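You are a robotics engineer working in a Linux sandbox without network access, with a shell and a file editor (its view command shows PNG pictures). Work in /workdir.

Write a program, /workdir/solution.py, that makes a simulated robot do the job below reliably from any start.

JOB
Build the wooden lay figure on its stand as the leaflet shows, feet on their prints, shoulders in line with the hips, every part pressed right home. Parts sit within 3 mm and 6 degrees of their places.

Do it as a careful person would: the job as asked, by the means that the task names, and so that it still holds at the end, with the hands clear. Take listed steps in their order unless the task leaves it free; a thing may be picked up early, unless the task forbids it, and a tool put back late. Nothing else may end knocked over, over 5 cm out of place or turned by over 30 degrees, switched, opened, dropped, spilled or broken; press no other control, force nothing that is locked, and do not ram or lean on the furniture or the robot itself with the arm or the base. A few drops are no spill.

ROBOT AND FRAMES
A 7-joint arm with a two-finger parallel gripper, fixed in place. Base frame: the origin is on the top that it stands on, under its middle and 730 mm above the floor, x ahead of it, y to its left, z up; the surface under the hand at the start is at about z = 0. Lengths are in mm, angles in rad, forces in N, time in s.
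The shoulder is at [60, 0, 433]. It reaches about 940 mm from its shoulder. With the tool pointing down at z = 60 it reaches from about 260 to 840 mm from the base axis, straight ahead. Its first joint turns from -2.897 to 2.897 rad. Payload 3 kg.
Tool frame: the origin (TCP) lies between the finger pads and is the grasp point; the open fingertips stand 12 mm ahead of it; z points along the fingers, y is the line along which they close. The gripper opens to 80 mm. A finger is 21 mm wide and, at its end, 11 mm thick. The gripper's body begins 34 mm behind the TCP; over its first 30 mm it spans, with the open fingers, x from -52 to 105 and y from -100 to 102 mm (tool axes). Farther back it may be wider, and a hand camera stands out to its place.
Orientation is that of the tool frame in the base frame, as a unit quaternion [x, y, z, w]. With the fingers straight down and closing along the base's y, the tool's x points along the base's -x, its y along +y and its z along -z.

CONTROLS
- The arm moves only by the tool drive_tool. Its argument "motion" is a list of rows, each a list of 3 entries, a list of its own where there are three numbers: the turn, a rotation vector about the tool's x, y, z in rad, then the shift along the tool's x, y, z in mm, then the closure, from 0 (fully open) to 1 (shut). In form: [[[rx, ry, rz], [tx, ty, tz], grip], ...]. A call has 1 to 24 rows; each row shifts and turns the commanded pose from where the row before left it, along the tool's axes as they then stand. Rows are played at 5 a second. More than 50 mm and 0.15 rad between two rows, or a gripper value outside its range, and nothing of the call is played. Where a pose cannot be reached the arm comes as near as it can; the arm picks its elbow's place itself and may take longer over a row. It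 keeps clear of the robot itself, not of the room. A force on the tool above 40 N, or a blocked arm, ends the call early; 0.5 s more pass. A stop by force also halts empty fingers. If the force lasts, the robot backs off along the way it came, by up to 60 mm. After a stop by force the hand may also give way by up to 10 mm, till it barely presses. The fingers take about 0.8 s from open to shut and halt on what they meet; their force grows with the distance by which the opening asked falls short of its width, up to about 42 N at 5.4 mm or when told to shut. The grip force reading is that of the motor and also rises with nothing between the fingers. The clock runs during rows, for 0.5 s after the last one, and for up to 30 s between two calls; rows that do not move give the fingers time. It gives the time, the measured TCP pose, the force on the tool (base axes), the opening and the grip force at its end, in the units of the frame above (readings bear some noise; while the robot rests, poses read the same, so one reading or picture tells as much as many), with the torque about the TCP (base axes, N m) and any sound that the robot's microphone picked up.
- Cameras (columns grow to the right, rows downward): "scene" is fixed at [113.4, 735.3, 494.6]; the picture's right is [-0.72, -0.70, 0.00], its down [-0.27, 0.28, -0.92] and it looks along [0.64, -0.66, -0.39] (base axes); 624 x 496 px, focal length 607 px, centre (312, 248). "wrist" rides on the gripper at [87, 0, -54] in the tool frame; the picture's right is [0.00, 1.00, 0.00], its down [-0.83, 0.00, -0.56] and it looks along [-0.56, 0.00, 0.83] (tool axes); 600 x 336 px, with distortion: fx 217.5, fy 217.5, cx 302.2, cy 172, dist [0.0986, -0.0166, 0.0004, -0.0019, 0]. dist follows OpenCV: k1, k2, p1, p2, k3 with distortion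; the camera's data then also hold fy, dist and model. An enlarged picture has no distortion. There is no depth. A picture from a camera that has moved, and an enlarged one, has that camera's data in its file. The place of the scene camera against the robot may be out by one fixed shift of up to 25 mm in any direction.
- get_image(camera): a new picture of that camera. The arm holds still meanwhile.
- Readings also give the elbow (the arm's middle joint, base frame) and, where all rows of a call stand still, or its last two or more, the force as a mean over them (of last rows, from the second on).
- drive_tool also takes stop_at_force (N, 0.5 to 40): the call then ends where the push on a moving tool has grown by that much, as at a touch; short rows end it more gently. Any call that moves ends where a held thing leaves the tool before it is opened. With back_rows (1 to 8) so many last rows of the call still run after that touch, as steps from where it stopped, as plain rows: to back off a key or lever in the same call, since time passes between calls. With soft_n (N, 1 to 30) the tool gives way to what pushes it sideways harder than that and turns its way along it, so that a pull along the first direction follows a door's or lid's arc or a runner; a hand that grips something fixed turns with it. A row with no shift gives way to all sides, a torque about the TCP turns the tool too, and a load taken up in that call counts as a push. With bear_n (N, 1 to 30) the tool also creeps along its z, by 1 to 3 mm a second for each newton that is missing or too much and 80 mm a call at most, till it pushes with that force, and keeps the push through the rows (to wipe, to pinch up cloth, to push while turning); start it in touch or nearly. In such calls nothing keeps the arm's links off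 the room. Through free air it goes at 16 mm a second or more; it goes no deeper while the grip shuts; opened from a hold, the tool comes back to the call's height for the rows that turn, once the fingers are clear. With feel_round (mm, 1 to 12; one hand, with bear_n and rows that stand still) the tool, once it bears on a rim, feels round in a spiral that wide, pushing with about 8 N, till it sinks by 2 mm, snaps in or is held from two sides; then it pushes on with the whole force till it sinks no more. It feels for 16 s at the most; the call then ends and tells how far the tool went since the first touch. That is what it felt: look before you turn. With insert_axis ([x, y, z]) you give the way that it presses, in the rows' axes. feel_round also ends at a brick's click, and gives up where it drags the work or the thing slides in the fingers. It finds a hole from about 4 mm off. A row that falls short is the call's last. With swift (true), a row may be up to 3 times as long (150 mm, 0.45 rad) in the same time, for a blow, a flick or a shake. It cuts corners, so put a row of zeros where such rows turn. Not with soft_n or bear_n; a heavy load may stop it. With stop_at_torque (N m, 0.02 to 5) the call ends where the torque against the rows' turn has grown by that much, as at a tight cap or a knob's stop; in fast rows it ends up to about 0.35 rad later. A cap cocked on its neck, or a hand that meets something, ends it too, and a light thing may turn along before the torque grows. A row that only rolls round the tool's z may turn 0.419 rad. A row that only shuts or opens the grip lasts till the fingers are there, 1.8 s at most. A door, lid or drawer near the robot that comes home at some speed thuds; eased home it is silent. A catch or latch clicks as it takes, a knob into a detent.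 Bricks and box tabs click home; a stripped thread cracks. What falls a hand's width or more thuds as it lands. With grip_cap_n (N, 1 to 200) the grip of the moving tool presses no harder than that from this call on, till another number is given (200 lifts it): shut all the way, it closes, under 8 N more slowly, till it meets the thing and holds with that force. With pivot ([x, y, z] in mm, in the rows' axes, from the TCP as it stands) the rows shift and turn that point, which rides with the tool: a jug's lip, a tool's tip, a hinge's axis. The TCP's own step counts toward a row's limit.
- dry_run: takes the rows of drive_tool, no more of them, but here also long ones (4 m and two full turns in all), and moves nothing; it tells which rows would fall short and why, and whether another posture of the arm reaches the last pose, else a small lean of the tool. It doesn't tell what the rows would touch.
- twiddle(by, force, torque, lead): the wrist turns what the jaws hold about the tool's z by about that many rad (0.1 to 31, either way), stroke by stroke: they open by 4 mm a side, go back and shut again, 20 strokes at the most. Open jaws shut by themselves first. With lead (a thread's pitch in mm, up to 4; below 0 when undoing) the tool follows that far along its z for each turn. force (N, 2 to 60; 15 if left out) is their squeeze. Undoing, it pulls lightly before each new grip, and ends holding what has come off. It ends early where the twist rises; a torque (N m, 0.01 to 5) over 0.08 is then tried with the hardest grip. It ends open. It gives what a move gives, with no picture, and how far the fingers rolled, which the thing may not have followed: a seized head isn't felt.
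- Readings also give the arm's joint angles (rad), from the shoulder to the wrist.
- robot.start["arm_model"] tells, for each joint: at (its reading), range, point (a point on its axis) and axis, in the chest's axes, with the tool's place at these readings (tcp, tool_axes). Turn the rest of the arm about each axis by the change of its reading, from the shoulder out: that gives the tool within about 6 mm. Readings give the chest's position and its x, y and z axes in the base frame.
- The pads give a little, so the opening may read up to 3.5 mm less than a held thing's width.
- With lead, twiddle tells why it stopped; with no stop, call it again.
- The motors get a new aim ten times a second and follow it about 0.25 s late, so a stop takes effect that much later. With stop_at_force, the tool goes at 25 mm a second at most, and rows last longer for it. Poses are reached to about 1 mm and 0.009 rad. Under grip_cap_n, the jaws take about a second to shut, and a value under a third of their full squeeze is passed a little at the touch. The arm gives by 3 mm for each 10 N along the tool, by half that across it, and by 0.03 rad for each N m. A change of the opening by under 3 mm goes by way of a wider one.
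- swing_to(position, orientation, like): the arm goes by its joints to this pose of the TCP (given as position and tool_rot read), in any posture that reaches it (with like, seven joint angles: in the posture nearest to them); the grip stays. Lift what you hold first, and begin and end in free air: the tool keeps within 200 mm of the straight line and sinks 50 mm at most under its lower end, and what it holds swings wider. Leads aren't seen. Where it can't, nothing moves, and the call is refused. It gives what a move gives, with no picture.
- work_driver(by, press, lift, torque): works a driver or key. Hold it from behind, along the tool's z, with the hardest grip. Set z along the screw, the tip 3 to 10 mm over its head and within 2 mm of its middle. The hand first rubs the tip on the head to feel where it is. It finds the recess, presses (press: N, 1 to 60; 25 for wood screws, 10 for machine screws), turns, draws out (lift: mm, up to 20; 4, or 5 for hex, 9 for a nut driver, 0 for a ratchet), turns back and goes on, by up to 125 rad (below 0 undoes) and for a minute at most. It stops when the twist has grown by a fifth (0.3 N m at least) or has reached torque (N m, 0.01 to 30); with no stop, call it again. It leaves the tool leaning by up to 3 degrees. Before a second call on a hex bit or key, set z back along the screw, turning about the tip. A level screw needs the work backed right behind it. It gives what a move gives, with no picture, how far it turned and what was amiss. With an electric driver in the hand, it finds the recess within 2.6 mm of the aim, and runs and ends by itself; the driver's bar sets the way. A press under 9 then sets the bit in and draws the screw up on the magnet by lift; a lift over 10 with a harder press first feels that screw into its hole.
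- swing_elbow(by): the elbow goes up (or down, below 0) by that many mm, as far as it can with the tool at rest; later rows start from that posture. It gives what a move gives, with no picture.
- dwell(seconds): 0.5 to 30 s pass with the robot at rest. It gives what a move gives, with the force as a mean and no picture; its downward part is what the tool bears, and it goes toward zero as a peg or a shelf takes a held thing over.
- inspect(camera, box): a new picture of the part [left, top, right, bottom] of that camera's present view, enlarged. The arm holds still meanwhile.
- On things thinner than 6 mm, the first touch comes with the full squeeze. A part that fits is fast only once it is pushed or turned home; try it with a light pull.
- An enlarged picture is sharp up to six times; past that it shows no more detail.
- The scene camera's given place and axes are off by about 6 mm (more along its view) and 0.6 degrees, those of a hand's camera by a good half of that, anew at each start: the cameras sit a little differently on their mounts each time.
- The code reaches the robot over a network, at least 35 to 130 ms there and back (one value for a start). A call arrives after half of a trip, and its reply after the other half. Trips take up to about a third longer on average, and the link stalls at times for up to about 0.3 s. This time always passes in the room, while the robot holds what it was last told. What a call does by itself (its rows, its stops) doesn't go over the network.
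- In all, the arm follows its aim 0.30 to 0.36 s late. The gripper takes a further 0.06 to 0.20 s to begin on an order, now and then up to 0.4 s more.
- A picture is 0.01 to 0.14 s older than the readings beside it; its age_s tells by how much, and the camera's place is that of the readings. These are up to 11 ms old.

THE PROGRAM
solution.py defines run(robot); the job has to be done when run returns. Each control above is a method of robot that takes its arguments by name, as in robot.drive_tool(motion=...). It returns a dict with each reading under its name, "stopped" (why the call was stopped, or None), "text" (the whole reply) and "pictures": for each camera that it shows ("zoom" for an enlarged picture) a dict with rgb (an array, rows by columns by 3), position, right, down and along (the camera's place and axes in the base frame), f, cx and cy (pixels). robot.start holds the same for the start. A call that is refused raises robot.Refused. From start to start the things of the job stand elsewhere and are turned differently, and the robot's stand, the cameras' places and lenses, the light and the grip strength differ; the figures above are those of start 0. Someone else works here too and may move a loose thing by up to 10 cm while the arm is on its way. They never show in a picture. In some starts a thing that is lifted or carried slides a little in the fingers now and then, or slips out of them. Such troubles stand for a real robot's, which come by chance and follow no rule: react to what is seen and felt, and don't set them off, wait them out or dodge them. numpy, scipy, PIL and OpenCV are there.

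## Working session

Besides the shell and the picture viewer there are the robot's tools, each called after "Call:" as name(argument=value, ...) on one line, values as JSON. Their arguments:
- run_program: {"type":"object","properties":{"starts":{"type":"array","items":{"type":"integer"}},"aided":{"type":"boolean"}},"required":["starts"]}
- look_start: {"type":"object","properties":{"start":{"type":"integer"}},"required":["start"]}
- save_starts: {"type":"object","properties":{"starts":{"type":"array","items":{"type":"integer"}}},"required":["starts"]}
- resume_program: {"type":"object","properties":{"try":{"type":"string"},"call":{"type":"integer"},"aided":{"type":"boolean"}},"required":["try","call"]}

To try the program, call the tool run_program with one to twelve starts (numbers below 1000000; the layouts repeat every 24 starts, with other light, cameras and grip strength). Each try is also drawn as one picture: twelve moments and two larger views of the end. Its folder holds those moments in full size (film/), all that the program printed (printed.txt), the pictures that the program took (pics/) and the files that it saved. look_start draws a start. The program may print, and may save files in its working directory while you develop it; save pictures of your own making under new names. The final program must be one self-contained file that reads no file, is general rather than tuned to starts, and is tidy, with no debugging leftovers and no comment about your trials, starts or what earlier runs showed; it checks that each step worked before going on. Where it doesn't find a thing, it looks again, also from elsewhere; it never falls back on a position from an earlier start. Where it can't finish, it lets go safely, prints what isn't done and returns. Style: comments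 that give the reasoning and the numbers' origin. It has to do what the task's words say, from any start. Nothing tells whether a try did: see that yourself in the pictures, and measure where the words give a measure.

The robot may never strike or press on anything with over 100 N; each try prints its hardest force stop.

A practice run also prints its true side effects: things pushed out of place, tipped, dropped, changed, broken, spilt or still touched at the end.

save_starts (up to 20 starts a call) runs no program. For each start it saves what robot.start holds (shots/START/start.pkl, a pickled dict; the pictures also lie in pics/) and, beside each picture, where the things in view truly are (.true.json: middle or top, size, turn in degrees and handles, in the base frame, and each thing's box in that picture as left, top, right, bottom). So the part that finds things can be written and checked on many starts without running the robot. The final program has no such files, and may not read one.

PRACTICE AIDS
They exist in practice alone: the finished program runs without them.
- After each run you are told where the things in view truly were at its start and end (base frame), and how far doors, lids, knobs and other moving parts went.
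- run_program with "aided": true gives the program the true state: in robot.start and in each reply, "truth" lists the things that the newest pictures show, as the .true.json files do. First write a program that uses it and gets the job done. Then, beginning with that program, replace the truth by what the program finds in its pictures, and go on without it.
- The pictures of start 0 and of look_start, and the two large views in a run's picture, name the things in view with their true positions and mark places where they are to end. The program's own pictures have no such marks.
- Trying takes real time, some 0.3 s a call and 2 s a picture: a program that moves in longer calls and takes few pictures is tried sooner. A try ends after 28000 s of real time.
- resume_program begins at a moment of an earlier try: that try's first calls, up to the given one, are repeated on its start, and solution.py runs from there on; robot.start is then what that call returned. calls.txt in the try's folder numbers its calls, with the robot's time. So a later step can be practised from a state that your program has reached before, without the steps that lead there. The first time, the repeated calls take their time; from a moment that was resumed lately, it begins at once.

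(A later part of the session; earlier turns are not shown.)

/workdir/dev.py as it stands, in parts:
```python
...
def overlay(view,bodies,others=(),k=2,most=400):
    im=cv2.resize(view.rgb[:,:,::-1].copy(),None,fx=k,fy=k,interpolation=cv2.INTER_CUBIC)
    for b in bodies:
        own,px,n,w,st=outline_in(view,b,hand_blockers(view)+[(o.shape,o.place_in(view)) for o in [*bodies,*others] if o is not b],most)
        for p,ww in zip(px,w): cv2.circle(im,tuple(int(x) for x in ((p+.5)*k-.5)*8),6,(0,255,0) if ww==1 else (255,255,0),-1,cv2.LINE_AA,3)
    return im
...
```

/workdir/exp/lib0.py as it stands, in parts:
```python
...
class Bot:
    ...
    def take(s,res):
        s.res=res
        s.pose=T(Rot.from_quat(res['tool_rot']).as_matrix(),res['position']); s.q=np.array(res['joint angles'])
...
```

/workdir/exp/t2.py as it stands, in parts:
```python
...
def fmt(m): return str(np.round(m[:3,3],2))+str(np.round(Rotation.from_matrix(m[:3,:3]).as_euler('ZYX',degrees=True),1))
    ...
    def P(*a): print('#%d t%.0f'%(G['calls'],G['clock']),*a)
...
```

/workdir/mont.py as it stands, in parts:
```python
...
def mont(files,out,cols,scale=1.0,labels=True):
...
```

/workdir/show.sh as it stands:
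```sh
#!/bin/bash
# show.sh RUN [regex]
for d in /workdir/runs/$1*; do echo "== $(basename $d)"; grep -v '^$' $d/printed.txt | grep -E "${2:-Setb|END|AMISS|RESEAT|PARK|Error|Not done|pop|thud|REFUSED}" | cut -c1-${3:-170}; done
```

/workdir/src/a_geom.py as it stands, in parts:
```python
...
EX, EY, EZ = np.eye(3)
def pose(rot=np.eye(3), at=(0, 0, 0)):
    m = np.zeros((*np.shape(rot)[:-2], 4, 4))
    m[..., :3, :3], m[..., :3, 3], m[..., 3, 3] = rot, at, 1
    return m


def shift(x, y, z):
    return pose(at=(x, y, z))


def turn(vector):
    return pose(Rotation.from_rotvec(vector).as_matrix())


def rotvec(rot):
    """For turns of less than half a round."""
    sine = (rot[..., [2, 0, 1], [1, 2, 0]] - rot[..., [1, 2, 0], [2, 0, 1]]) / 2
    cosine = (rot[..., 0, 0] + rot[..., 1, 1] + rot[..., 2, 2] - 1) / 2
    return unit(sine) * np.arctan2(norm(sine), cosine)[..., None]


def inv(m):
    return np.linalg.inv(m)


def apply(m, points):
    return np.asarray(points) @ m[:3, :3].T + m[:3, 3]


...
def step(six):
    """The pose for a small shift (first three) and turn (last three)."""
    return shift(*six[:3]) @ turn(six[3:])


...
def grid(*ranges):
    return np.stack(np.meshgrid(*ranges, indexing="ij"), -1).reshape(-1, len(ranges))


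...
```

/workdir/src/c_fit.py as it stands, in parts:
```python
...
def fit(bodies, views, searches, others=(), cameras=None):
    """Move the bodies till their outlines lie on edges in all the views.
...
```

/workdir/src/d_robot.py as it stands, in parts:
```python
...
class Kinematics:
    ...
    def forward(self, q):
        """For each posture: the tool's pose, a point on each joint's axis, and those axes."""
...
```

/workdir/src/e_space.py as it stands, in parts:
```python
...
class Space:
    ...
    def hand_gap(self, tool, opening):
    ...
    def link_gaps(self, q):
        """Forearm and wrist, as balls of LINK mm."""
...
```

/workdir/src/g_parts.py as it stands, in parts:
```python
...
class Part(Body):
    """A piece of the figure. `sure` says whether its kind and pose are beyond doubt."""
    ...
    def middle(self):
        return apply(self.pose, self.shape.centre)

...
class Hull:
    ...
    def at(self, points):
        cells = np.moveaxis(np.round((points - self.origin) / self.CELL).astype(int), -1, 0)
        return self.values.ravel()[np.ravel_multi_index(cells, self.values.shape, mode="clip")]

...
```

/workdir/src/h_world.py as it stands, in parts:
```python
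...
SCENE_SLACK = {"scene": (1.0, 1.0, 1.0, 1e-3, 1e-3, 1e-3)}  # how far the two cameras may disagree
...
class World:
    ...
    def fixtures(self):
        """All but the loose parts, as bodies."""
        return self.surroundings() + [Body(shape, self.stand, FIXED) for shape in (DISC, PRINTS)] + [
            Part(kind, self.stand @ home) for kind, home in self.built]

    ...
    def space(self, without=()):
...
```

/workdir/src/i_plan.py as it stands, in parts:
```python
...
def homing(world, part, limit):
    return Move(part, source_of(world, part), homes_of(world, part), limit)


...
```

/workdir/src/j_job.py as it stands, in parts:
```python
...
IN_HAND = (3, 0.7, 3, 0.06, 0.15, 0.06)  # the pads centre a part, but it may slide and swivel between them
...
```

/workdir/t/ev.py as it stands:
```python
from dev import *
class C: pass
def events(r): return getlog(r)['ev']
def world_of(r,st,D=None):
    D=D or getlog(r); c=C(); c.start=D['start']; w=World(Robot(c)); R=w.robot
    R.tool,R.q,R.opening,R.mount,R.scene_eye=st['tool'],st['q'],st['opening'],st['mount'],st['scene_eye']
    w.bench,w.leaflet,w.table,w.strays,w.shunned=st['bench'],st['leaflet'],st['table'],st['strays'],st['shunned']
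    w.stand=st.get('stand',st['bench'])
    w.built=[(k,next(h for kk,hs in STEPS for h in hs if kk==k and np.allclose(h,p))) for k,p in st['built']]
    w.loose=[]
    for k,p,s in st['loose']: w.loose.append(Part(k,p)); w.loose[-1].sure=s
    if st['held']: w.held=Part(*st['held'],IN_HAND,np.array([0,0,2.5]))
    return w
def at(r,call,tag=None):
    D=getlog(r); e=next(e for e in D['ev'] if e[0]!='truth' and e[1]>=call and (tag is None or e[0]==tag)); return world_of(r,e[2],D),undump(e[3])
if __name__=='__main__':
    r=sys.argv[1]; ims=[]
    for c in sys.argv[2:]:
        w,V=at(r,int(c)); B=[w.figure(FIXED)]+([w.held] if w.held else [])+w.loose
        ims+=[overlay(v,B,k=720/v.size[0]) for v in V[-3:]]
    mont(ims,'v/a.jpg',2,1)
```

Call:
run_program(starts=[0,9,19,3], aided=true)

```text
start 0: the program ran to its end; ended at 996 s after 542 calls; force stops 0; side effects: none; picture: runs/028_start0/film.png
truly, at the start (base frame, mm): wooden pelvis middle [754.0, 234.0, 27.0], turned 65.0 degrees; wooden arm middle [402.0, 15.0, 73.0], turned -180.0 degrees; wooden arm middle [478.0, 15.0, 73.0], turned 0.0 degrees; wooden foot middle [758.0, -22.0, 23.0], turned 158.0 degrees; wooden shin middle [678.0, 221.0, 41.0], turned -148.0 degrees; wooden thigh middle [784.0, 130.0, 45.0], turned 125.0 degrees; wooden foot middle [735.0, 92.0, 23.0], turned 71.0 degrees; wooden shin middle [573.0, 302.0, 33.0], turned -60.0 degrees; wooden thigh middle [641.0, 268.0, 45.0], turned 131.0 degrees; waist ball middle [439.0, 60.0, 22.0], turned -40.0 degrees; wooden chest middle [501.0, 203.0, 35.0], turned -27.0 degrees; neck piece middle [392.0, 72.0, 21.0], turned -83.0 degrees; egg-shaped head middle [872.0, 150.0, 25.0], turned 70.0 degrees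; figure stand middle [630.0, 100.0, 23.0], turned 180.0 degrees; lay figure work mat middle [630.0, 110.0, 59.0], turned -180.0 degrees; lay figure leaflet middle [559.0, -201.0, 133.0], turned 178.0 degrees
truly, at the end (base frame, mm): wooden pelvis middle [630.0, 100.0, 187.0], turned -180.0 degrees; wooden arm middle [592.0, 99.0, 213.0], turned -180.0 degrees; wooden arm middle [668.0, 100.0, 213.0], turned 0.0 degrees; wooden foot middle [616.0, 109.0, 43.0], turned -180.0 degrees; wooden shin middle [616.0, 100.0, 81.0], turned 126.0 degrees; wooden thigh middle [616.0, 100.0, 141.0], turned -38.0 degrees; wooden foot middle [645.0, 109.0, 43.0], turned -179.0 degrees; wooden shin middle [645.0, 100.0, 81.0], turned -5.0 degrees; wooden thigh middle [645.0, 100.0, 141.0], turned 152.0 degrees; waist ball middle [630.0, 100.0, 210.0], turned -131.0 degrees; wooden chest middle [630.0, 100.0, 240.0], turned 0.0 degrees; neck piece middle [630.0, 100.0, 271.0], turned -167.0 degrees; egg-shaped head middle [630.0, 100.0, 290.0], turned 173.0 degrees; figure stand middle [630.0, 100.0, 23.0], turned -180.0 degrees; lay figure work mat middle [630.0, 110.0, 59.0], turned -180.0 degrees

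start 9: the program ran to its end; ended at 994 s after 566 calls; force stops 0; side effects: none; picture: runs/028_start9/film.png
truly, at the start (base frame, mm): wooden pelvis middle [650.0, 396.0, 23.0], turned 16.0 degrees; wooden arm middle [252.0, 115.0, 73.0], turned -180.0 degrees; wooden arm middle [328.0, 115.0, 73.0], turned 0.0 degrees; wooden foot middle [740.0, 298.0, 23.0], turned 166.0 degrees; wooden shin middle [460.0, 347.0, 41.0], turned -12.0 degrees; wooden thigh middle [783.0, 240.0, 45.0], turned -179.0 degrees; wooden foot middle [595.0, 334.0, 23.0], turned 79.0 degrees; wooden shin middle [285.0, 238.0, 41.0], turned 34.0 degrees; wooden thigh middle [523.0, 366.0, 45.0], turned -71.0 degrees; waist ball middle [436.0, 296.0, 22.0], turned -130.0 degrees; wooden chest middle [634.0, 149.0, 35.0], turned 58.0 degrees; neck piece middle [483.0, 395.0, 7.0], turned -1.0 degrees; egg-shaped head middle [761.0, 185.0, 25.0], turned 19.0 degrees; lay figure leaflet middle [429.0, -109.0, 133.0], turned -170.0 degrees; figure stand middle [480.0, 200.0, 23.0], turned 180.0 degrees; lay figure work mat middle [480.0, 210.0, 59.0], turned -180.0 degrees
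truly, at the end (base frame, mm): wooden pelvis middle [480.0, 200.0, 187.0], turned 1.0 degrees; wooden arm middle [252.0, 115.0, 73.0], turned 180.0 degrees; wooden arm middle [328.0, 115.0, 73.0], turned 0.0 degrees; wooden foot middle [494.0, 210.0, 43.0], turned 179.0 degrees; wooden shin middle [494.0, 200.0, 81.0], turned 154.0 degrees; wooden thigh middle [465.0, 200.0, 141.0], turned 15.0 degrees; wooden foot middle [465.0, 210.0, 43.0], turned 180.0 degrees; wooden shin middle [465.0, 200.0, 81.0], turned 16.0 degrees; wooden thigh middle [494.0, 200.0, 141.0], turned -132.0 degrees; waist ball middle [480.0, 200.0, 210.0], turned -126.0 degrees; wooden chest middle [480.0, 200.0, 241.0], turned 1.0 degrees; neck piece middle [483.0, 395.0, 7.0], turned -1.0 degrees; egg-shaped head middle [761.0, 185.0, 25.0], turned 19.0 degrees; figure stand middle [480.0, 200.0, 23.0], turned 180.0 degrees; lay figure work mat middle [480.0, 210.0, 59.0], turned 180.0 degrees; lay figure leaflet middle [429.0, -109.0, 133.0], turned -170.0 degrees

start 19: the program ran to its end; ended at 861 s after 523 calls; force stops 0; side effects: none; picture: runs/028_start19/film.png
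truly, at the start (base frame, mm): wooden pelvis middle [680.0, -8.0, 27.0], turned -69.0 degrees; wooden arm middle [402.0, 15.0, 73.0], turned -180.0 degrees; wooden arm middle [478.0, 15.0, 73.0], turned 0.0 degrees; wooden foot middle [824.0, 297.0, 19.0], turned -158.0 degrees; wooden shin middle [777.0, 267.0, 41.0], turned -143.0 degrees; wooden thigh middle [819.0, 75.0, 45.0], turned 143.0 degrees; wooden foot middle [580.0, 199.0, 23.0], turned 38.0 degrees; wooden shin middle [579.0, 249.0, 41.0], turned -26.0 degrees; wooden thigh middle [890.0, 72.0, 45.0], turned 49.0 degrees; waist ball middle [280.0, 228.0, 14.0], turned -91.0 degrees; wooden chest middle [739.0, 193.0, 35.0], turned 163.0 degrees; neck piece middle [378.0, 243.0, 21.0], turned 105.0 degrees; egg-shaped head middle [515.0, -38.0, 25.0], turned 65.0 degrees; lay figure leaflet middle [615.0, -197.0, 133.0], turned 175.0 degrees; figure stand middle [630.0, 100.0, 23.0], turned 180.0 degrees; lay figure work mat middle [630.0, 110.0, 59.0], turned -180.0 degrees
truly, at the end (base frame, mm): wooden pelvis middle [630.0, 100.0, 187.0], turned -179.0 degrees; wooden arm middle [591.0, 100.0, 213.0], turned 180.0 degrees; wooden arm middle [668.0, 101.0, 213.0], turned 0.0 degrees; wooden foot middle [644.0, 110.0, 43.0], turned 180.0 degrees; wooden shin middle [615.0, 100.0, 81.0], turned 26.0 degrees; wooden thigh middle [644.0, 100.0, 141.0], turned -21.0 degrees; wooden foot middle [615.0, 110.0, 43.0], turned 180.0 degrees; wooden shin middle [644.0, 100.0, 81.0], turned -122.0 degrees; wooden thigh middle [615.0, 100.0, 141.0], turned -129.0 degrees; waist ball middle [630.0, 100.0, 210.0], turned 50.0 degrees; wooden chest middle [630.0, 100.0, 240.0], turned 180.0 degrees; neck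 piece middle [630.0, 100.0, 271.0], turned -154.0 degrees; egg-shaped head middle [630.0, 100.0, 290.0], turned 148.0 degrees; figure stand middle [630.0, 100.0, 23.0], turned 180.0 degrees; lay figure work mat middle [630.0, 110.0, 59.0], turned -180.0 degrees; lay figure leaflet middle [615.0, -197.0, 133.0], turned 175.0 degrees

start 3: the program ran to its end; ended at 1681 s after 938 calls; force stops 0; side effects: none; picture: runs/028_start3/film.png
truly, at the start (base frame, mm): wooden pelvis middle [300.0, -174.0, 24.0], turned -95.0 degrees; wooden arm middle [276.0, -114.0, 12.0], turned -68.0 degrees; wooden arm middle [428.0, -85.0, 73.0], turned 0.0 degrees; wooden foot middle [781.0, 146.0, 23.0], turned -65.0 degrees; wooden shin middle [862.0, -112.0, 41.0], turned -171.0 degrees; wooden thigh middle [701.0, 164.0, 45.0], turned -5.0 degrees; wooden foot middle [441.0, 47.0, 23.0], turned -12.0 degrees; wooden shin middle [842.0, 85.0, 41.0], turned 70.0 degrees; wooden thigh middle [819.0, -123.0, 45.0], turned -8.0 degrees; waist ball middle [564.0, 193.0, 17.0], turned -177.0 degrees; wooden chest middle [560.0, 108.0, 35.0], turned 94.0 degrees; neck piece middle [294.0, -86.0, 21.0], turned -59.0 degrees; egg-shaped head middle [632.0, 132.0, 25.0], turned 68.0 degrees; lay figure work mat middle [580.0, 10.0, 59.0], turned 180.0 degrees; figure stand middle [580.0, 0.0, 23.0], turned 180.0 degrees
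truly, at the end (base frame, mm): wooden pelvis middle [580.0, 0.0, 187.0], turned 180.0 degrees; wooden arm middle [619.0, 0.0, 213.0], turned 0.0 degrees; wooden arm middle [542.0, 0.0, 213.0], turned 180.0 degrees; wooden foot middle [566.0, 10.0, 43.0], turned 180.0 degrees; wooden shin middle [595.0, 0.0, 81.0], turned 2.0 degrees; wooden thigh middle [566.0, 0.0, 141.0], turned 65.0 degrees; wooden foot middle [595.0, 10.0, 43.0], turned -179.0 degrees; wooden shin middle [566.0, 0.0, 81.0], turned 63.0 degrees; wooden thigh middle [595.0, 0.0, 141.0], turned -175.0 degrees; waist ball middle [581.0, 0.0, 210.0], turned -71.0 degrees; wooden chest middle [581.0, 0.0, 240.0], turned 180.0 degrees; neck piece middle [581.0, 0.0, 271.0], turned -51.0 degrees; egg-shaped head middle [581.0, 0.0, 290.0], turned 31.0 degrees; lay figure leaflet middle [612.0, -295.0, 133.0], turned -176.0 degrees; figure stand middle [580.0, 0.0, 23.0], turned -180.0 degrees; lay figure work mat middle [580.0, 10.0, 59.0], turned -180.0 degrees
```

```bash
cd /workdir; ./show.sh 028; ./show.sh 028_start0 'judge|glide|press' 260
```

```text
== 028_start0
#194 t397   PARK
#531 t950   judge base 0.74 foot 0.54/221 [-0.5  0.6  0.7] 1.1 | foot 0.54/192 [-0.3  0.4  0.3] 0.3 | shin 0.73/300 [-0.   0.2  0.4] 1.8 | shin 0.72/268 [-0.2  0.3  0.3] 
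#531 t950 RESEAT thigh
#531 t950 RESEAT thigh
#542 t995 END built 13 setbacks 0 open 0 cpu 247
== 028_start19
#475 t795   judge base 0.62 head 0.78/223 [0.  0.  0.2] 4.9 AMISS head
#475 t795 RESEAT head
#495 t819   judge base 0.60 head 0.74/228 [ 0.3 -0.2  0.2] 4.9 AMISS head
#495 t819 RESEAT head
#523 t861   judge base 0.74 foot 0.58/211 [-0.3  0.4  0.3] 0.9 | foot 0.62/150 [ 0.6 -0.6 -0.3] 1.2 | shin 0.79/263 [ 0.2 -0.1 -0.1] 0.8 | shin 0.79/312 [ 0.2 -0.1  0. ] 
Not done: the head may not be right home.
#523 t861 END built 13 setbacks 0 open 0 cpu 142
== 028_start3
#111 t215     . drive_tool  F [-0.2, -0.1, -0.3] w 13.5 ['heard: pop']
#139 t260     . drive_tool  F [0.1, 0.2, 3.1] w 16.6 ['heard: snap, pop']
#421 t716   PARK
Setback: the arm can't be made out in the fingers.
Setback: the arm can't be made out in the fingers.
#606 t1052   PARK
#645 t1122   judge base 0.74 foot 0.64/217 [ 0.9 -0.2  0.2] 4.9 | foot 0.62/158 [0.8 0.4 0.4] 1.5 | shin 0.76/310 [ 0.2 -0.1  0.2] 1.4 | shin 0.77/231 [-0.5 -0.1  0.2] 0.
#645 t1122 RESEAT foot
#645 t1122 RESEAT foot
#655 t1172   PARK
#855 t1500   judge base 0.72 foot 0.64/141 [-0.7 -0.8 -0.5] 0.8 | foot 0.62/136 [-1.5 -0.5 -0.6] 1.7 | shin 0.78/255 [ 0.3 -0.2  0.1] 1.2 | shin 0.77/220 [-0.2 -0.   0.3]
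#855 t1500 RESEAT waist
#855 t1500 RESEAT waist
#869 t1554 RESEAT head
#896 t1598   judge base 0.73 foot 0.61/191 [ 0.4 -0.2  0.2] 0.6 | foot 0.57/200 [1.4 0.3 0.6] 2.4 | shin 0.74/245 [-0.3 -0.3  0. ] 2.2 | shin 0.70/248 [-0.9 -0.2  0.4] 1.
#896 t1598 RESEAT thigh
#896 t1598 RESEAT thigh
#906 t1639   judge base 0.73 foot 0.62/225 [1.2 0.1 0.5] 1.4 | foot 0.58/175 [1.  0.4 0.4] 1.8 | shin 0.76/292 [0.5 0.  0.3] 1.5 | shin 0.73/232 [0.4 0.3 0.3] 1.7 | thigh
#906 t1639 RESEAT head
Not done: the head may not be right home.
#938 t1681 END built 13 setbacks 2 open 1 cpu 478
== 028_start9
Setback: the waist isn't as it was seen.
#385 t678   REFUSED swing_to it found no way there; nothing moved
#387 t682   REFUSED swing_to it found no way there; nothing moved
#389 t683   REFUSED swing_to it found no way there; nothing moved
#391 t685   REFUSED swing_to it found no way there; nothing moved
Setback: the arm refused a swing (it found no way there; nothing moved).
#422 t727   judge base 0.76 foot 0.64/228 [ 0.  -0.3  0.2] 2.0 | foot 0.63/183 [-0.3 -0.5 -0.3] 0.2 | shin 0.78/347 [-0.  -0.2  0.1] 2.3 | shin 0.80/282 [0.2 0.  0.2] 1.5
#422 t727 RESEAT waist
#422 t727 RESEAT waist
#423 t727   REFUSED swing_to it found no way there; nothing moved
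#425 t760   REFUSED swing_to it found no way there; nothing moved
#426 t760   REFUSED swing_to it found no way there; nothing moved
#428 t762   REFUSED swing_to it found no way there; nothing moved
Setback: the arm refused a swing (it found no way there; nothing moved).
#462 t806   REFUSED swing_to it found no way there; nothing moved
#464 t824   REFUSED swing_to it found no way there; nothing moved
#466 t826   REFUSED swing_to it found no way there; nothing moved
#468 t828   REFUSED swing_to it found no way there; nothing moved
Setback: the arm refused a swing (it found no way there; nothing moved).
#506 t882   REFUSED swing_to it found no way there; nothing moved
#508 t906   REFUSED swing_to it found no way there; nothing moved
#510 t907   REFUSED swing_to it found no way there; nothing moved
Setback: the arm refused a swing (it found no way there; nothing moved).
#542 t943   judge base 0.78 foot 0.61/213 [0.7 0.3 0.6] 1.5 | foot 0.64/223 [ 0.5 -0.   0.4] 1.0 | shin 0.81/301 [0.2 0.  0.2] 1.8 | shin 0.81/308 [0.5 0.2 0.4] 1.3 | thi
#542 t943 RESEAT thigh
#560 t987   REFUSED swing_to it found no way there; nothing moved
#562 t991   REFUSED swing_to it found no way there; nothing moved
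#564 t993   REFUSED swing_to it found no way there; nothing moved
#566 t994   REFUSED swing_to it found no way there; nothing moved
Setback: the arm refused a swing (it found no way there; nothing moved).
Not done: arm, arm, neck, head not on the figure.
#566 t994 END built 9 setbacks 6 open 0 cpu 588
== 028_start0
#80 t178   press False 0.5:-0,-0,0 0.3:-1,0,5 0.3:-3,-1,9 0.3:-2,-1,11 0.2:-2,-1,12
#86 t185   judge base 0.58 foot 0.64/163 [ 0.2 -0.6 -0.1] 0.4 
#115 t257   press True 0.1:-2,1,4 0.1:-3,1,8 0.1:-2,2,9 0.1:-3,1,14
#119 t262   judge base 0.60 foot 0.58/164 [ 0.1 -0.2  0.1] 0.3 
#135 t293    glide dq [-0.17  0.01  0.17 -0.   -0.19  0.    0.13]
#149 t310   press True -0.2:-2,0,2 -0.2:-3,0,7
#153 t314   judge base 0.68 shin 0.79/221 [-0.1  0.1  0.1] 2.0 
#176 t350   press True 0.1:-1,0,2 0.1:-2,-1,6
#180 t355   judge base 0.67 shin 0.80/201 [-0.3  0.2  0.1] 1.4 
#198 t407    glide dq [ 0.13  0.01 -0.11  0.    0.07 -0.   -0.05]
#238 t489   press True 0.3:-1,-1,0 0.2:-2,0,5 0.2:-1,-1,6 0.1:-1,-1,6
#242 t494   judge base 0.79 thigh 0.66/185 [-0.2  0.2 -0.1] 0.7 
#267 t531   press True -0.1:-0,-0,1 -0.1:-1,-2,6 -0.1:-1,2,8
#271 t535   judge base 0.71 thigh 0.67/181 [ 0.5 -0.3  0.2] 2.9 
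#290 t570    glide dq [-0.11  0.    0.11 -0.   -0.07  0.    0.05]
#304 t586   press False -0.1:0,-0,2 -0.1:-1,-1,6
#310 t592   judge base 0.69 pelvis 0.70/191 [ 0.2 -0.1  0.8] 0.6 
#344 t663   press True 0.2:0,1,3 0.2:-1,0,4 0.2:0,0,8
#348 t667   judge base 0.59 waist 0.77/205 [-0.2 -0.  -0. ] 0.7 
#378 t710   press True -0.0:-0,0,4 -0.0:-1,0,5 -0.0:-1,0,6
#382 t714   judge base 0.65 chest 0.73/211 [ 0.1 -0.   0.2] 0.4 
#412 t766   press False -0.1:-0,-0,0 -0.2:-1,-1,4 -0.2:0,-0,4 -0.7:-2,0,8
#418 t771   judge base 0.69 arm 0.72/114 [ 0.6 -0.2  0.2] 2.2 
#447 t817   press False -0.2:-1,-0,4 -0.3:0,0,5 -0.6:1,0,5 -0.7:0,-0,6 -0.7:1,1,5 -1.1:0,0,7
#453 t824   judge base 0.59 arm 0.57/148 [0.3 0.4 0.2] 1.8 
#466 t852    glide dq [-0.16  0.02  0.17  0.01  0.04 -0.02 -0.02]
#478 t870   press True 0.1:1,0,1 -0.1:-1,0,6
#482 t873   judge base 0.54 neck 0.68/182 [ 0.1  0.1 -0.1] 1.8 
#515 t926   press True 4.1:0,1,-0 4.0:-1,-0,2 2.6:-0,1,4 0.5:0,0,5 -0.3:0,0,7 -0.4:-1,-1,11 -0.4:-1,0,12 -0.5:-1,-0,14
#519 t931   judge base 0.57 head 0.73/224 [ 0.2  0.1 -0.1] 1.1 
#531 t950   judge base 0.74 foot 0.54/221 [-0.5  0.6  0.7] 1.1 | foot 0.54/192 [-0.3  0.4  0.3] 0.3 | shin 0.73/300 [-0.   0.2  0.4] 1.8 | shin 0.72/268 [-0.2  0.3  0.3] 0.5 | thigh 0.60/229 [-0.4  0.3  1.1] 0.3 | thigh 0.65/252 [-0.1  0.4  0.9] 4.9 | pelvis 0
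#542 t995   judge base 0.71 foot 0.56/202 [-0.7  1.   0.9] 1.1 | foot 0.58/211 [-0.8  0.9  0.8] 0.2 | shin 0.79/273 [-0.1  0.2  0.5] 1.4 | shin 0.74/296 [-0.2  0.3  0.4] 2.0 | thigh 0.60/281 [-0.5  0.4  1.1] 0.8 | thigh 0.67/239 [-0.4  0.7  1.1] 0.8 | pelvis 0
```

```bash
cd /workdir; grep -v '^$' runs/028_start0/printed.txt | sed -n 5,22p | cut -c1-200; echo; grep -v '^$' runs/028_start9/printed.txt | awk '/^#3[67]/,/^#400/' | cut -c1-200 | head -24; sed -n 378,392p runs/028_start9/calls.txt; grep -B3 -A3 "waist isn't" runs/028_start9/printed.txt | cut -c1-400
```

```text
#49 t98 FETCH foot [735.  92.  25.] cost 0.9 w15 c3,5 t1>0 skew 0 to [645. 100.  29.]
#54 t134   refit 0.78 [ 1.1  0.6 -0.5]
#58 t144   lifted w 13.6
#60 t144   measure 0.72 slide [-0.5 -0.2  1.6] [-0.6  1.6 -0.8] w 13.6 
#60 t144   mount cost 0.5 tilt 2
#69 t161   measure 0.71 slide [-0.6 -0.3  1.8] [0.3 1.3 0.6] w 13.6 
#72 t165   measure 0.71 slide [-0.7 -0.4  1.7] [0.4 0.1 1.2] w 13.6 fig 0.62/181 stand [-0.4  0.1 -0.3] y0.1
#75 t171     . drive_tool stopped in row 14: the force on the tool changed b F [-0.3, -0.1, 0.5] w 13.6 []
#80 t178   press False 0.5:-0,-0,0 0.3:-1,0,5 0.3:-3,-1,9 0.3:-2,-1,11 0.2:-2,-1,12
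#82 t178   measure 0.63 slide [-2.1 -0.4  2.7] [0.6 0.9 2.1] w 13.6 fig 0.58/168 stand [-0.6 -0.2 -0.5] y0.1
#86 t185   judge base 0.58 foot 0.64/163 [ 0.2 -0.6 -0.1] 0.4 
#86 t185   HOME foot 1 open 1
#86 t185   TRUE foot[14.3  9.4 15.1] y1.0 t0.0
#86 t185 choose cpu 53
#86 t185 FETCH foot [758. -21.  25.] cost 4.3 w5 c3,11 t11>11 skew 0 to [615. 100.  28.]
#91 t222   refit 0.74 [ 0.   0.2 -0.1]
#96 t233   lifted w 3.5
#98 t233   measure 0.69 slide [-0.4 -0.3  1.2] [ 2.3  0.5 -9.5] w 3.5 

#360 t639   refit 0.83 [ 0.4 -0.2  0. ]
#367 t652   lifted w 31.3
#369 t652   measure 0.81 slide [-0.1 -0.5 -0.3] [-0.2  0.3 -0.1] w 31.3 
#369 t652   mount cost 0.1 tilt 24
#373 t656   measure 0.75 slide [-0.1 -0.5 -0.2] [-0.2  0.5 -0.1] w 31.3 
#376 t659   measure 0.75 slide [-0.4 -0.5  0.1] [-0.2  0.8 -0.1] w 31.3 fig 0.79/119 stand [-0.3  0.4  0.3] y-0.1
#377 t663     . drive_tool  F [-0.3, -0.6, 3.6] w 31.3 ['heard: snap']
#379 t665   press True 0.0:-0,-1,4 0.0:-0,-0,7
#383 t669   judge base 0.76 chest 0.74/193 [-0.3  0.   0.1] 0.1 
#383 t669   HOME chest 9 open 0
#383 t669   TRUE chest[  0.3  -0.1 212.5] y-179.9 t0.0
#383 t669 FETCH arm [252. 115.  73.] cost 1.2 w15 c0,2 t18>17 skew 0 to [498. 200. 257.]
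#385 t678   REFUSED swing_to it found no way there; nothing moved
#387 t682   REFUSED swing_to it found no way there; nothing moved
#389 t683   REFUSED swing_to it found no way there; nothing moved
#391 t685   REFUSED swing_to it found no way there; nothing moved
#391 t685 TROUBLE
Setback: the arm refused a swing (it found no way there; nothing moved).
#422 t727   judge base 0.76 foot 0.64/228 [ 0.  -0.3  0.2] 2.0 | foot 0.63/183 [-0.3 -0.5 -0.3] 0.2 | shin 0.78/347 [-0.  -0.2  0.1] 2.3 | shin 0.80/282 [0.2 0.  0.2] 1.5 | thigh 0.71/266 [ 0.1  0.  -
#422 t727 survey 13s 4 of 4 strays 0 head[761 185] neck_[484 394] arm[329 115] arm[252 115]
#422 t727 RESEAT waist
#422 t727 RESEAT waist
#422 t727 FETCH arm [252. 115.  73.] cost 1.2 w15 c0,2 t19>17 skew 0 to [498. 200. 257.]
#423 t727   REFUSED swing_to it found no way there; nothing moved
378 663.9 s drive_tool
379 665.1 s drive_tool
380 666.6 s drive_tool
381 669.2 s drive_tool
382 669.3 s inspect
383 669.4 s inspect
384 678.5 s drive_tool
385 681.6 s swing_to
386 683.4 s swing_to
387 684.8 s swing_to
388 689.6 s swing_to
389 689.6 s inspect
390 691.0 s swing_to
391 691.1 s inspect
392 693.3 s swing_to
#279 t490   TRUE pelvis[  0.1  -0.1 159. ] y-179.7 t0.0
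#279 t490 FETCH waist [436. 296.  22.] cost 1.8 w26 c3,7 t13>12 skew 0 to [480. 200. 196.]
#285 t510 TROUBLE
Setback: the waist isn't as it was seen.
#318 t559   judge base 0.74 foot 0.64/177 [0.1 0.2 0.3] 0.6 | foot 0.68/176 [0.4 0.  0.4] 1.0 | shin 0.79/281 [0.  0.1 0.3] 1.8 | shin 0.81/262 [0.3 0.1 0.4] 2.0 | thigh 0.72/244 [ 0.1  0.2 -0. ] 1.4 | thigh 0.71/264 [0.5 0.4 0.2] 1.1 | pelvis 0.74/380 [-0.1  0.5  0.3] 0.2 
#324 t575 survey 26s 6 of 6 strays 0 chest[634 149] head[761 186] neck_[483 394] arm[329 116] arm[252 115] waist?[494 312]
#324 t575 FETCH waist [494. 312.  22.] cost 1.8 w26 c-3,8 t23>23 skew 0 to [480. 201. 196.]
```

```bash
cd /workdir; grep -v '^$' runs/028_start3/printed.txt | awk '/^#9[0-9] /,/^#15[0-9]/' | cut -c1-200 | head -24; echo;  grep -v '^$' runs/028_start3/printed.txt | awk '/FETCH arm/,/HOME arm 11/' | cut -c1-200 | grep -v "judge base 0.7. foot" | head -70
```

```text
#93 t191   lifted w 13.5
#95 t191   measure 0.71 slide [-0.1 -0.   0.2] [-0.4 -0.6 -0.3] w 13.5 
#95 t191   mount cost 0.1 tilt 13
#101 t200   measure 0.68 slide [-0.3 -0.1  0.4] [ 0.   0.2 -0.4] w 13.5 
#104 t204   measure 0.68 slide [-0.7 -0.1  0.6] [ 0.1  0.1 -0.7] w 13.5 fig 0.64/135 stand [-0.9  0.3 -0.9] y0.3
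#109 t212     . drive_tool  F [0.8, -3.2, 2.3] w 13.5 ['heard: snap']
#111 t215     . drive_tool  F [-0.2, -0.1, -0.3] w 13.5 ['heard: pop']
#111 t215   press False -0.0:1,-3,2 -0.1:-4,-1,9
#113 t215   measure 0.68 slide [-0.8 -0.1  0.5] [ 0.3  0.3 -0.5] w 13.5 fig 0.59/126 stand [-0.6  0.5 -1.1] y0.3
#117 t220   judge base 0.59 foot 0.68/155 [-0.   0.2  0.2] 1.4 
#117 t220   HOME foot 2 open 1
#117 t220   TRUE foot[-14.7   9.8  15.3] y-0.3 t0.0 | foot[14.3  9.6 15.3] y-0.3 t0.0
#117 t220 FETCH shin [ 862. -111.   42.] cost 1.3 w18 c3,2 t12>12 skew 0 to [594.   0.  48.]
#122 t230   refit 0.72 [-0.9 -0.8 -0.4]
#126 t240   lifted w 16.6
#128 t240   measure 0.80 slide [-1.2 -0.1  1.1] [-1.  -0.5 -1.1] w 16.6 
#128 t240   mount cost 0.1 tilt 12
#135 t252   measure 0.81 slide [-0.2 -0.1  0.5] [-0.8 -1.  -1. ] w 16.6 
#138 t255   measure 0.81 slide [-0.5 -0.2  0.7] [-0.7 -0.7  0. ] w 16.6 fig 0.74/147 stand [-1.   0.4 -1.2] y0.3
#139 t260     . drive_tool  F [0.1, 0.2, 3.1] w 16.6 ['heard: snap, pop']
#142 t264   press False 0.3:0,0,3 0.2:-1,1,7 0.7:-1,0,13
#144 t264   measure 0.79 slide [-0.6 -0.1  0.8] [-0.3 -1.3  0.6] w 16.6 fig 0.69/130 stand [-1.2  0.3 -1.1] y0.1
#148 t269   judge base 0.74 shin 0.81/224 [0.8 0.1 0.5] 2.0 
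#148 t269   HOME shin 3 open 2

#407 t661 FETCH arm [ 276. -114.   14.] cost 3.2 w15 c0,7 t12>15 skew 0 to [419. 108.  17.]
#413 t702   refit 0.57 [ 1.1 -0.6 -0.4]
#419 t716   lifted w 13.5
#421 t716   measure 0.64 slide [-0.4 -0.4  1.9] [ 1.9 -0.1 -2.4] w 13.5 
#421 t716   PARK
#429 t742     . drive_tool stopped in row 6: the force on the tool changed by F [0.0, 0.1, 0.2] w 13.3 []
#467 t804 survey 12s 4 of 4 strays 0 head[632 132] neck[294 -86] arm[428 -85] arm_[466 125]
#467 t804 FETCH arm [466. 125.  16.] cost 5.0 w14 c6,7 t3>90 skew 0 to [598.   1. 257.]
#473 t828   refit 0.74 [-1.1  0.3 -0.1]
#477 t837   lifted w 12.2
#479 t837   measure 0.76 slide [ 0.1 -0.   1.2] [-0.4  0.2  0.3] w 12.2 
#479 t837   mount cost 2.6 tilt 90
#490 t859   measure 0.47 slide [ 1.2  0.3 -0.7] [  1.  -11.4   0.9] w 12.6 
#493 t863 TROUBLE
Setback: the arm can't be made out in the fingers.
#513 t899    glide dq [ 0.1  -0.   -0.11  0.    0.01  0.   -0.01]
#517 t905    glide dq [-0.13  0.    0.13  0.   -0.05  0.    0.04]
#523 t913    glide dq [-0.12  0.01  0.17  0.   -0.17  0.01  0.09]
#534 t932    glide dq [-0.06  0.    0.08  0.03 -0.12  0.01  0.14]
#549 t967    glide dq [-0.09  0.13  0.13 -0.01 -0.17  0.07  0.1 ]
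#554 t968 survey 20s 3 of 3 strays 1 head[632 132] neck[294 -86] arm[428 -85]
#556 t968 TROUBLE
Setback: the arm can't be made out in the fingers.
#563 t991    glide dq [-0.1   0.01  0.17 -0.   -0.15  0.    0.08]
#577 t1008    glide dq [ 0.1   0.   -0.11  0.    0.06 -0.01 -0.05]
#585 t1021    glide dq [-0.31 -0.    0.3  -0.   -0.01  0.    0.  ]
#588 t1025    glide dq [-0.2   0.01  0.19 -0.   -0.09  0.01  0.07]
#601 t1050    glide dq [ 0.11  0.   -0.11 -0.01  0.03  0.02 -0.01]
#606 t1052 survey 17s 3 of 3 strays 0 head[632 132] neck[294 -86] arm[428 -85]
#606 t1052   PARK
#645 t1122 survey 14s 4 of 4 strays 0 head[631 132] neck[295 -86] arm[428 -85] arm_[466 126]
#645 t1122 RESEAT foot
#645 t1122 RESEAT foot
#645 t1122 FETCH arm [466. 126.  16.] cost 4.9 w14 c6,7 t2>90 skew 0 to [598.   0. 258.]
#649 t1162   refit 0.72 [-1.1  0.  -0.2]
#653 t1172   lifted w 12.5
#655 t1172   measure 0.72 slide [ 0.2 -0.1  0. ] [-1.7  0.5  0.5] w 12.5 
#655 t1172   PARK
#696 t1235 survey 15s 4 of 4 strays 0 head[632 132] neck[294 -86] arm[428 -85] arm_[465 124]
#696 t1235 FETCH arm [465. 124.  16.] cost 4.6 w13 c0,7 t2>89 skew 0 to [598.  -0. 258.]
#702 t1264   refit 0.74 [-0.4  0.1 -0.7]
#706 t1274   lifted w 11.0
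#708 t1274   measure 0.75 slide [-0.2  0.   0.9] [-1.2 -1.2  0.3] w 11.0 
#708 t1274   mount cost 2.3 tilt 91
#717 t1299    glide dq [ 0.16  0.05 -0.19  0.01  0.12 -0.1  -0.05]
#720 t1300   measure 0.71 slide [-0.3  0.   1. ] [-0.9 -0.9  0.2] w 11.0 
#723 t1302   measure 0.74 slide [-0.4  0.1  1. ] [-1.1 -0.7 -0. ] w 11.0 fig 0.69/60 stand [0.2 0.1 0.3] y-0.1
#728 t1312   press False -0.3:0,0,2 -1.1:0,0,4 -1.3:0,-0,5 -2.0:-0,0,7
#730 t1312   measure 0.75 slide [0.1 0.1 0.7] [-0.7 -0.2 -2. ] w 11.1 fig 0.54/50 stand [0.6 0.6 0.6] y-0.0
#734 t1316   judge base 0.68 arm 0.75/148 [ 0.3 -0.5  0.1] 2.1 
#734 t1316   HOME arm 10 open 1
#734 t1316   TRUE arm[ 38.2  -0.5 184. ] y180.0 t3.0
#734 t1316 FETCH arm [428. -85.  73.] cost 0.6 w15 c0,2 t9>7 skew 0 to [563.   0. 258.]
#742 t1330   refit 0.71 [ 0.6 -0.5 -0.1]
#750 t1345   lifted w 16.5
#752 t1345   measure 0.74 slide [-0.2  0.3  0.7] [-0.1  1.6  1.9] w 16.5 
#752 t1345   mount cost 0.3 tilt 9
#759 t1357   measure 0.70 slide [0.2 0.5 0.4] [0.  0.7 2.6] w 16.5 
#762 t1359   measure 0.68 slide [0.6 0.7 0. ] [-0.   0.5  2.8] w 16.5 fig 0.67/99 stand [-0.3  0.8  0.4] y0.2
#766 t1368   press False -0.3:-0,1,4 -0.4:-0,0,5 -0.7:-1,0,7
#768 t1368   measure 0.59 slide [0.2 0.6 0.2] [-0.6 -1.3  2. ] w 16.5 fig 0.68/105 stand [-0.5  0.6  0.3] y0.4
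#772 t1373   judge base 0.69 arm 0.59/127 [-0.2  0.2  0.2] 2.0 
#772 t1373   HOME arm 11 open 1
```

```bash
cd /workdir; ./show.sh 028_start0 'heard|HOME' 110 | awk '{printf "%s;", $0} END{print ""}' | sed 's/ \+/ /g; s/\. drive_tool//g; s/ t[0-9]*//g'; ./show.sh 028_start3 'heard|HOME' 110 | awk '{printf "%s;", $0} END{print ""}' | sed 's/ \+/ /g; s/\. drive_tool//g; s/ t[0-9]*//g'; ./py t/ev.py 028_start3 490 493
```

```text
== 028_start0;#86 HOME foot 1 open 1;#111  F [-1.6, 1.0, 3.5] w 3.5 ['heard: snap'];#119 HOME foot 2 open 1;#147  F [-1.6, 0.5, 2.3] w 16.5 ['heard: snap, snap'];#153 HOME shin 3 open 0;#174  F [-1.3, 0.0, 2.4] w 16.2 ['heard: snap'];#180 HOME shin 4 open 0;#234  F [-0.8, -0.9, 0.4] w 21.5 ['heard: snap'];#242 HOMEhigh 5 open 0;#264  F [-0.3, -0.3, 1.4] w 21.4 ['heard: snap'];#271 HOMEhigh 6 open 0;#310 HOME pelvis 7 open 0;#341  F [0.2, 0.9, 3.0] w 24.8 ['heard: snap'];#348 HOME waist 8 open 0;#375  F [-0.1, 0.4, 4.1] w 31.2 ['heard: snap'];#382 HOME chest 9 open 0;#418 HOME arm 10 open 0;#453 HOME arm 11 open 0;#476  F [0.7, 0.5, 0.8] w 12.6 ['heard: snap'];#482 HOME neck 12 open 0;#510  F [0.5, 0.2, 4.9] w 23.3 ['heard: snap'];#519 HOME head 13 open 0;
== 028_start3;#77  stopped in row 14:he force onheool changed b F [0.7, -0.8, 1.0] w 13.1 ['heard;#84 HOME foot 1 open 0;#109  F [0.8, -3.2, 2.3] w 13.5 ['heard: snap'];#111  F [-0.2, -0.1, -0.3] w 13.5 ['heard: pop'];#117 HOME foot 2 open 1;#139  F [0.1, 0.2, 3.1] w 16.6 ['heard: snap, pop'];#148 HOME shin 3 open 2;#175  stopped in row 14:he force onheool changed b F [-0.6, 0.3, -1.3] w 16.4 ['hea;#184 HOME shin 4 open 1;#209  F [0.3, 0.8, 2.1] w 21.2 ['heard: snap'];#217 HOMEhigh 5 open 1;#244  stopped in row 14:he force onheool changed b F [-0.4, 1.3, 0.8] w 21.5 ['hear;#253 HOMEhigh 6 open 1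;#331 HOME pelvis 7 open 1;#359  F [-0.5, 0.7, 4.6] w 23.9 ['heard: snap'];#369 HOME waist 8 open 1;#399  stopped in row 14:he force onheool changed b F [0.7, -0.3, 0.8] w 31.3 ['hear;#407 HOME chest 9 open 1;#734 HOME arm 10 open 1;#772 HOME arm 11 open 1;#799  F [-0.4, -0.1, 2.4] w 13.4 ['heard: snap'];#808 HOME neck 12 open 1;#835  F [-0.6, -0.8, 5.0] w 23.3 ['heard: snap'];#843 HOME head 13 open 1;#886 HOME head 13 open 1;#925 HOME head 13 open 1;
```

View /workdir/v/a.jpg

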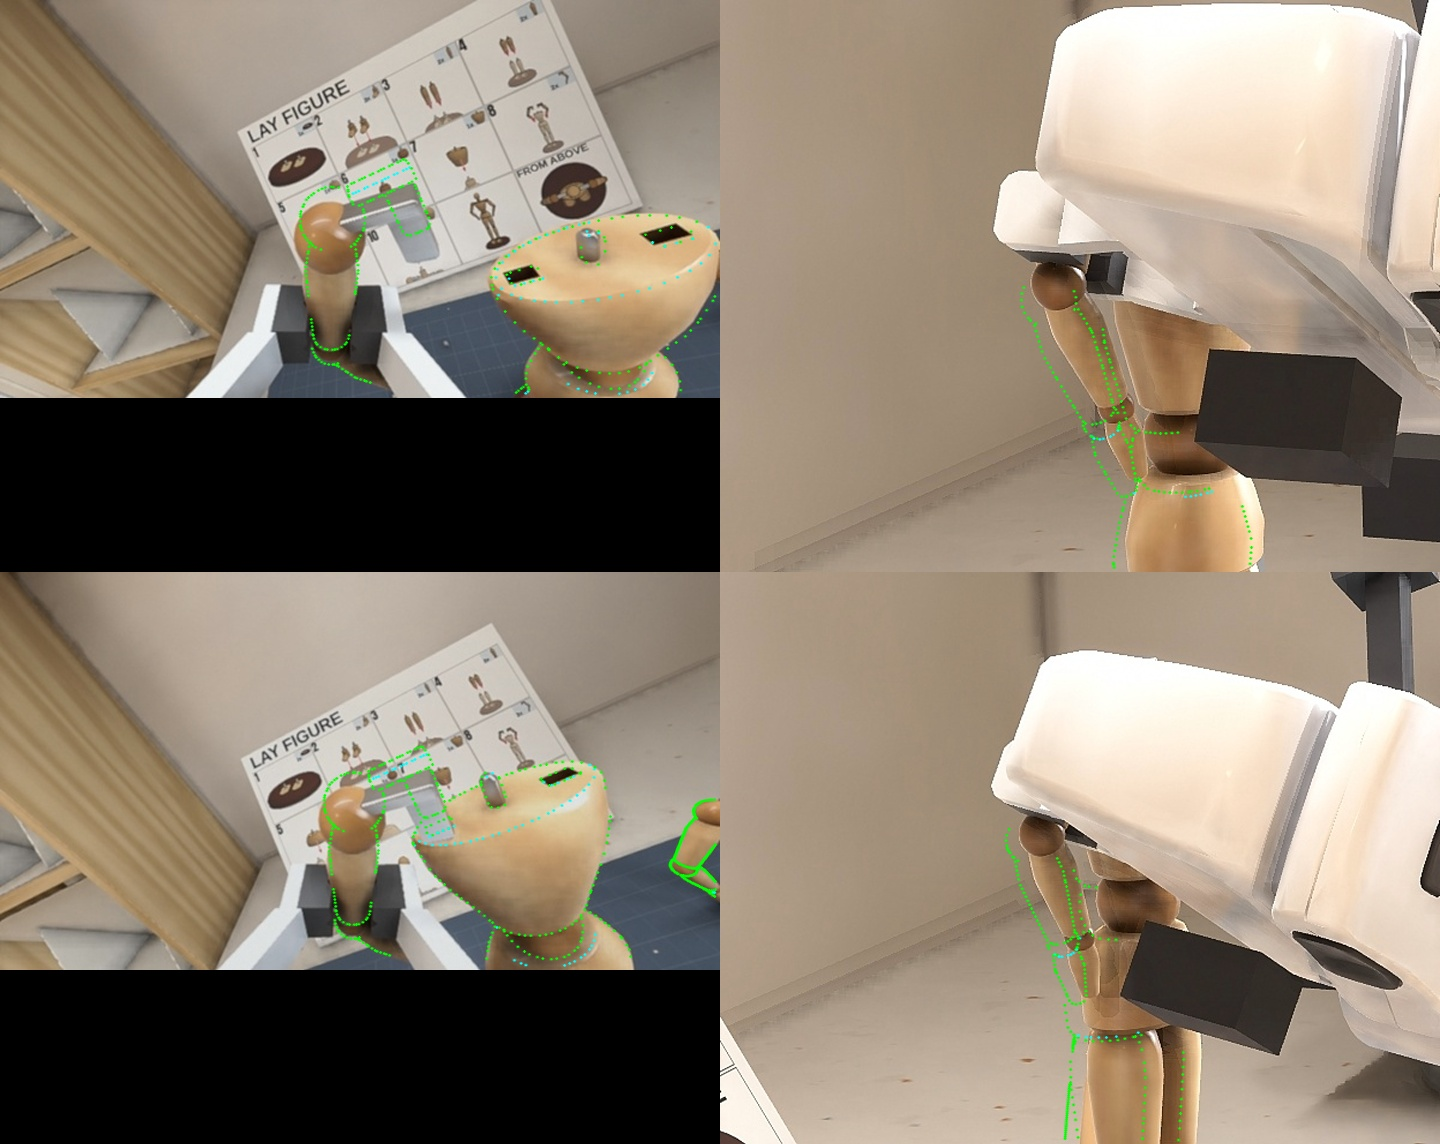

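```bash
cd /workdir; cat > t/p.py <<'E'
from t.ev import *
w0,_=at('028_start3',479,'measure')
for c,tag in ((490,'measure'),(493,'trouble')):
    w,V=at('028_start3',c,tag); V=V[-2:]; pinch=np.array([6,0,7.]); R=[]
    t=time.time()
    for x,z,a in grid([0,-5,5,-10],[0,-5,5],[0,-.15,.15,-.3,.3]):
        p=Part('arm',shift(*pinch+[x,0,z])@turn(a*EY)@shift(*-pinch)@w0.held.pose,IN_HAND,pinch); fit([p],V,(4,2,.8),w.fixtures()+w.loose,SCENE_SLACK)
        d=p.pose@inv(w0.held.pose); R.append((round(p.support,2),(x,z,a),np.round(apply(d,pinch)-pinch,1),np.round(np.degrees(rotvec(d)),1)))
    R.sort(key=lambda r:-r[0]); print(time.time()-t,*R[:6],sep='\n')
w,_=at('028_start9',383,'fetch'); p=[p for p in w.loose if p.middle()[0]<260][0]
m=homing(w,p,7); print(m.cost,fmt(m.take.tool),fmt(m.take.empty[0]),m.take.empty[1],w.robot.q)
K=w.robot.kinematics; print(K.low,K.high); T,P,A=K.forward(m.take.empty[1][None]); print(P[0]); sp=w.space(); print(sp.link_gaps(m.take.empty[1][None]),sp.hand_gap(m.take.empty[0],m.take.opening))
print(apply(m.take.empty[0],[[87,0,-54],[0,100,-70],[0,-100,-70]]))
E
./py t/p.py
```

```text
3.638564109802246
(np.float64(0.53), (np.float64(5.0), np.float64(-5.0), np.float64(0.0)), array([ 1.2, -0.2, -4.4]), array([-7.3, -0.3,  0.3]))
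(np.float64(0.52), (np.float64(0.0), np.float64(-5.0), np.float64(-0.15)), array([ 1. , -0.2, -4.4]), array([-7.4, -0.7,  0.2]))
(np.float64(0.51), (np.float64(0.0), np.float64(-5.0), np.float64(0.0)), array([ 1. , -0.3, -4.3]), array([-7.3, -0.6,  0.3]))
(np.float64(0.5), (np.float64(5.0), np.float64(-5.0), np.float64(-0.3)), array([ 7.7, -0.3, -5.7]), array([ 1. , -9.7, -0.8]))
(np.float64(0.47), (np.float64(5.0), np.float64(-5.0), np.float64(-0.15)), array([ 7.7, -0.1, -5.6]), array([  1.3, -10.3,  -0.7]))
(np.float64(0.46), (np.float64(5.0), np.float64(0.0), np.float64(-0.3)), array([ 8.2,  0.2, -4.3]), array([  4.3, -15.2,  -0.4]))
3.1078941822052
(np.float64(0.46), (np.float64(0.0), np.float64(-5.0), np.float64(-0.3)), array([ 1.4,  0.2, -8.4]), array([  1.3, -10.8,   0. ]))
(np.float64(0.46), (np.float64(5.0), np.float64(-5.0), np.float64(0.15)), array([ 0.5, -0.3, -4. ]), array([-4.1, -0.8,  0.7]))
(np.float64(0.44), (np.float64(0.0), np.float64(-5.0), np.float64(0.0)), array([ 0.1, -0.3, -3.8]), array([-5.4, -1.3,  0.7]))
(np.float64(0.43), (np.float64(5.0), np.float64(-5.0), np.float64(-0.15)), array([ 4.9,  0. , -5.2]), array([-1.6, -6.9, -2.3]))
(np.float64(0.41), (np.float64(5.0), np.float64(0.0), np.float64(-0.3)), array([ 5.8,  0.3, -2.9]), array([  2.8, -14.9,  -0.6]))
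(np.float64(0.4), (np.float64(0.0), np.float64(-5.0), np.float64(-0.15)), array([ 1.6,  0.7, -7.9]), array([ 1.2, -9. , -1.2]))
1.244667606446542 [244.45 114.82 101.68][  1.03 -18.68 179.88] [244.45 114.82 151.05][  1.03 -18.68 179.88] [ 0.47  0.03 -0.02  2.99 -2.49  0.22 -0.23] [0.35 0.22 0.03 2.15 0.15 1.16 0.29]
[-2.81 -1.68 -2.81  0.15 -2.81 -0.53 -3.6 ] [2.81 1.68 2.81 2.99 2.81 3.07 2.03]
[[ 59.9    0.   432.9 ]
 [ 59.9    0.   432.9 ]
 [ 69.66   4.88 748.73]
 [143.99  40.38 745.87]
 [259.7   95.17 374.57]
 [259.7   95.17 374.57]
 [212.48 114.48 245.73]]
[30.] 19.802379608154297
[[309.55 116.11 230.07]
 [223.75  14.59 217.56]
 [220.3  214.56 217.16]]
```

```bash
cd /workdir; cat > t/p.py <<'E'
from t.ev import *
w0,_=at('028_start3',479,'measure'); ims=[]
for c,tag in ((490,'measure'),(493,'trouble')):
    w,V=at('028_start3',c,tag); V=V[-2:]; pinch=np.array([6,0,7.]); R=[]; rng=np.random.default_rng(0)
    t=time.time()
    for i in range(200):
        n=rng.normal(size=6)*[5,0,5,.2,.2,.08]
        p=Part('arm',shift(*pinch)@step(n)@shift(*-pinch)@w0.held.pose,(4,.7,4,.15,.15,.06),pinch); fit([p],V,(4,2,.8),w.fixtures()+w.loose,SCENE_SLACK)
        d=p.pose@inv(w0.held.pose); R.append((round(p.support,2),np.round(apply(d,pinch)-pinch,1),np.round(np.degrees(rotvec(d)),1),p))
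    R.sort(key=lambda r:-r[0]); print(time.time()-t,*[r[:3] for r in R[:8]],sep='\n')
    ims+=[overlay(v,[R[0][3]],k=720/v.size[0]) for v in V]
mont(ims[:2],'v/a.jpg',2,1)
E
./py t/p.py
```

```text
8.676254987716675
(np.float64(0.52), array([ 1.1, -0.1, -4.3]), array([-8.9, -0.9, -0.1]))
(np.float64(0.52), array([ 1. , -0.1, -4.3]), array([-8.6, -1. , -0.1]))
(np.float64(0.51), array([ 1. , -0. , -4.3]), array([-9.4, -1.1, -0.3]))
(np.float64(0.51), array([ 1. , -0.1, -4.3]), array([-8.9, -1. , -0. ]))
(np.float64(0.51), array([ 1. , -0.1, -4.2]), array([-9. , -1.1,  0.1]))
(np.float64(0.51), array([ 0.9, -0.1, -4.2]), array([-8.6, -0.9, -0. ]))
(np.float64(0.5), array([ 1. , -0.1, -4.2]), array([-8.9, -1. , -0. ]))
(np.float64(0.5), array([ 1. , -0.3, -4.3]), array([-8.1, -0.7,  0.4]))
9.657859563827515
(np.float64(0.71), array([ 0.6, -0.2, -4. ]), array([-7.2, -0.9,  0.2]))
(np.float64(0.71), array([ 0.7, -0.4, -4.1]), array([-7.2, -0.9,  0.5]))
(np.float64(0.7), array([ 1.2, -0.2, -4.4]), array([-7.9, -0.8,  0.3]))
(np.float64(0.7), array([ 0.7, -0.2, -4.1]), array([-7.5, -1. ,  0.2]))
(np.float64(0.69), array([ 0.7, -0.2, -4.1]), array([-7.4, -1.1,  0.3]))
(np.float64(0.69), array([ 0.6, -0.2, -4. ]), array([-7.4, -1.1,  0.4]))
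(np.float64(0.68), array([ 0.6, -0.2, -4. ]), array([-7.3, -1.1,  0.4]))
(np.float64(0.68), array([ 0.5, -0.2, -4. ]), array([-7.7, -1.2,  0.2]))
```

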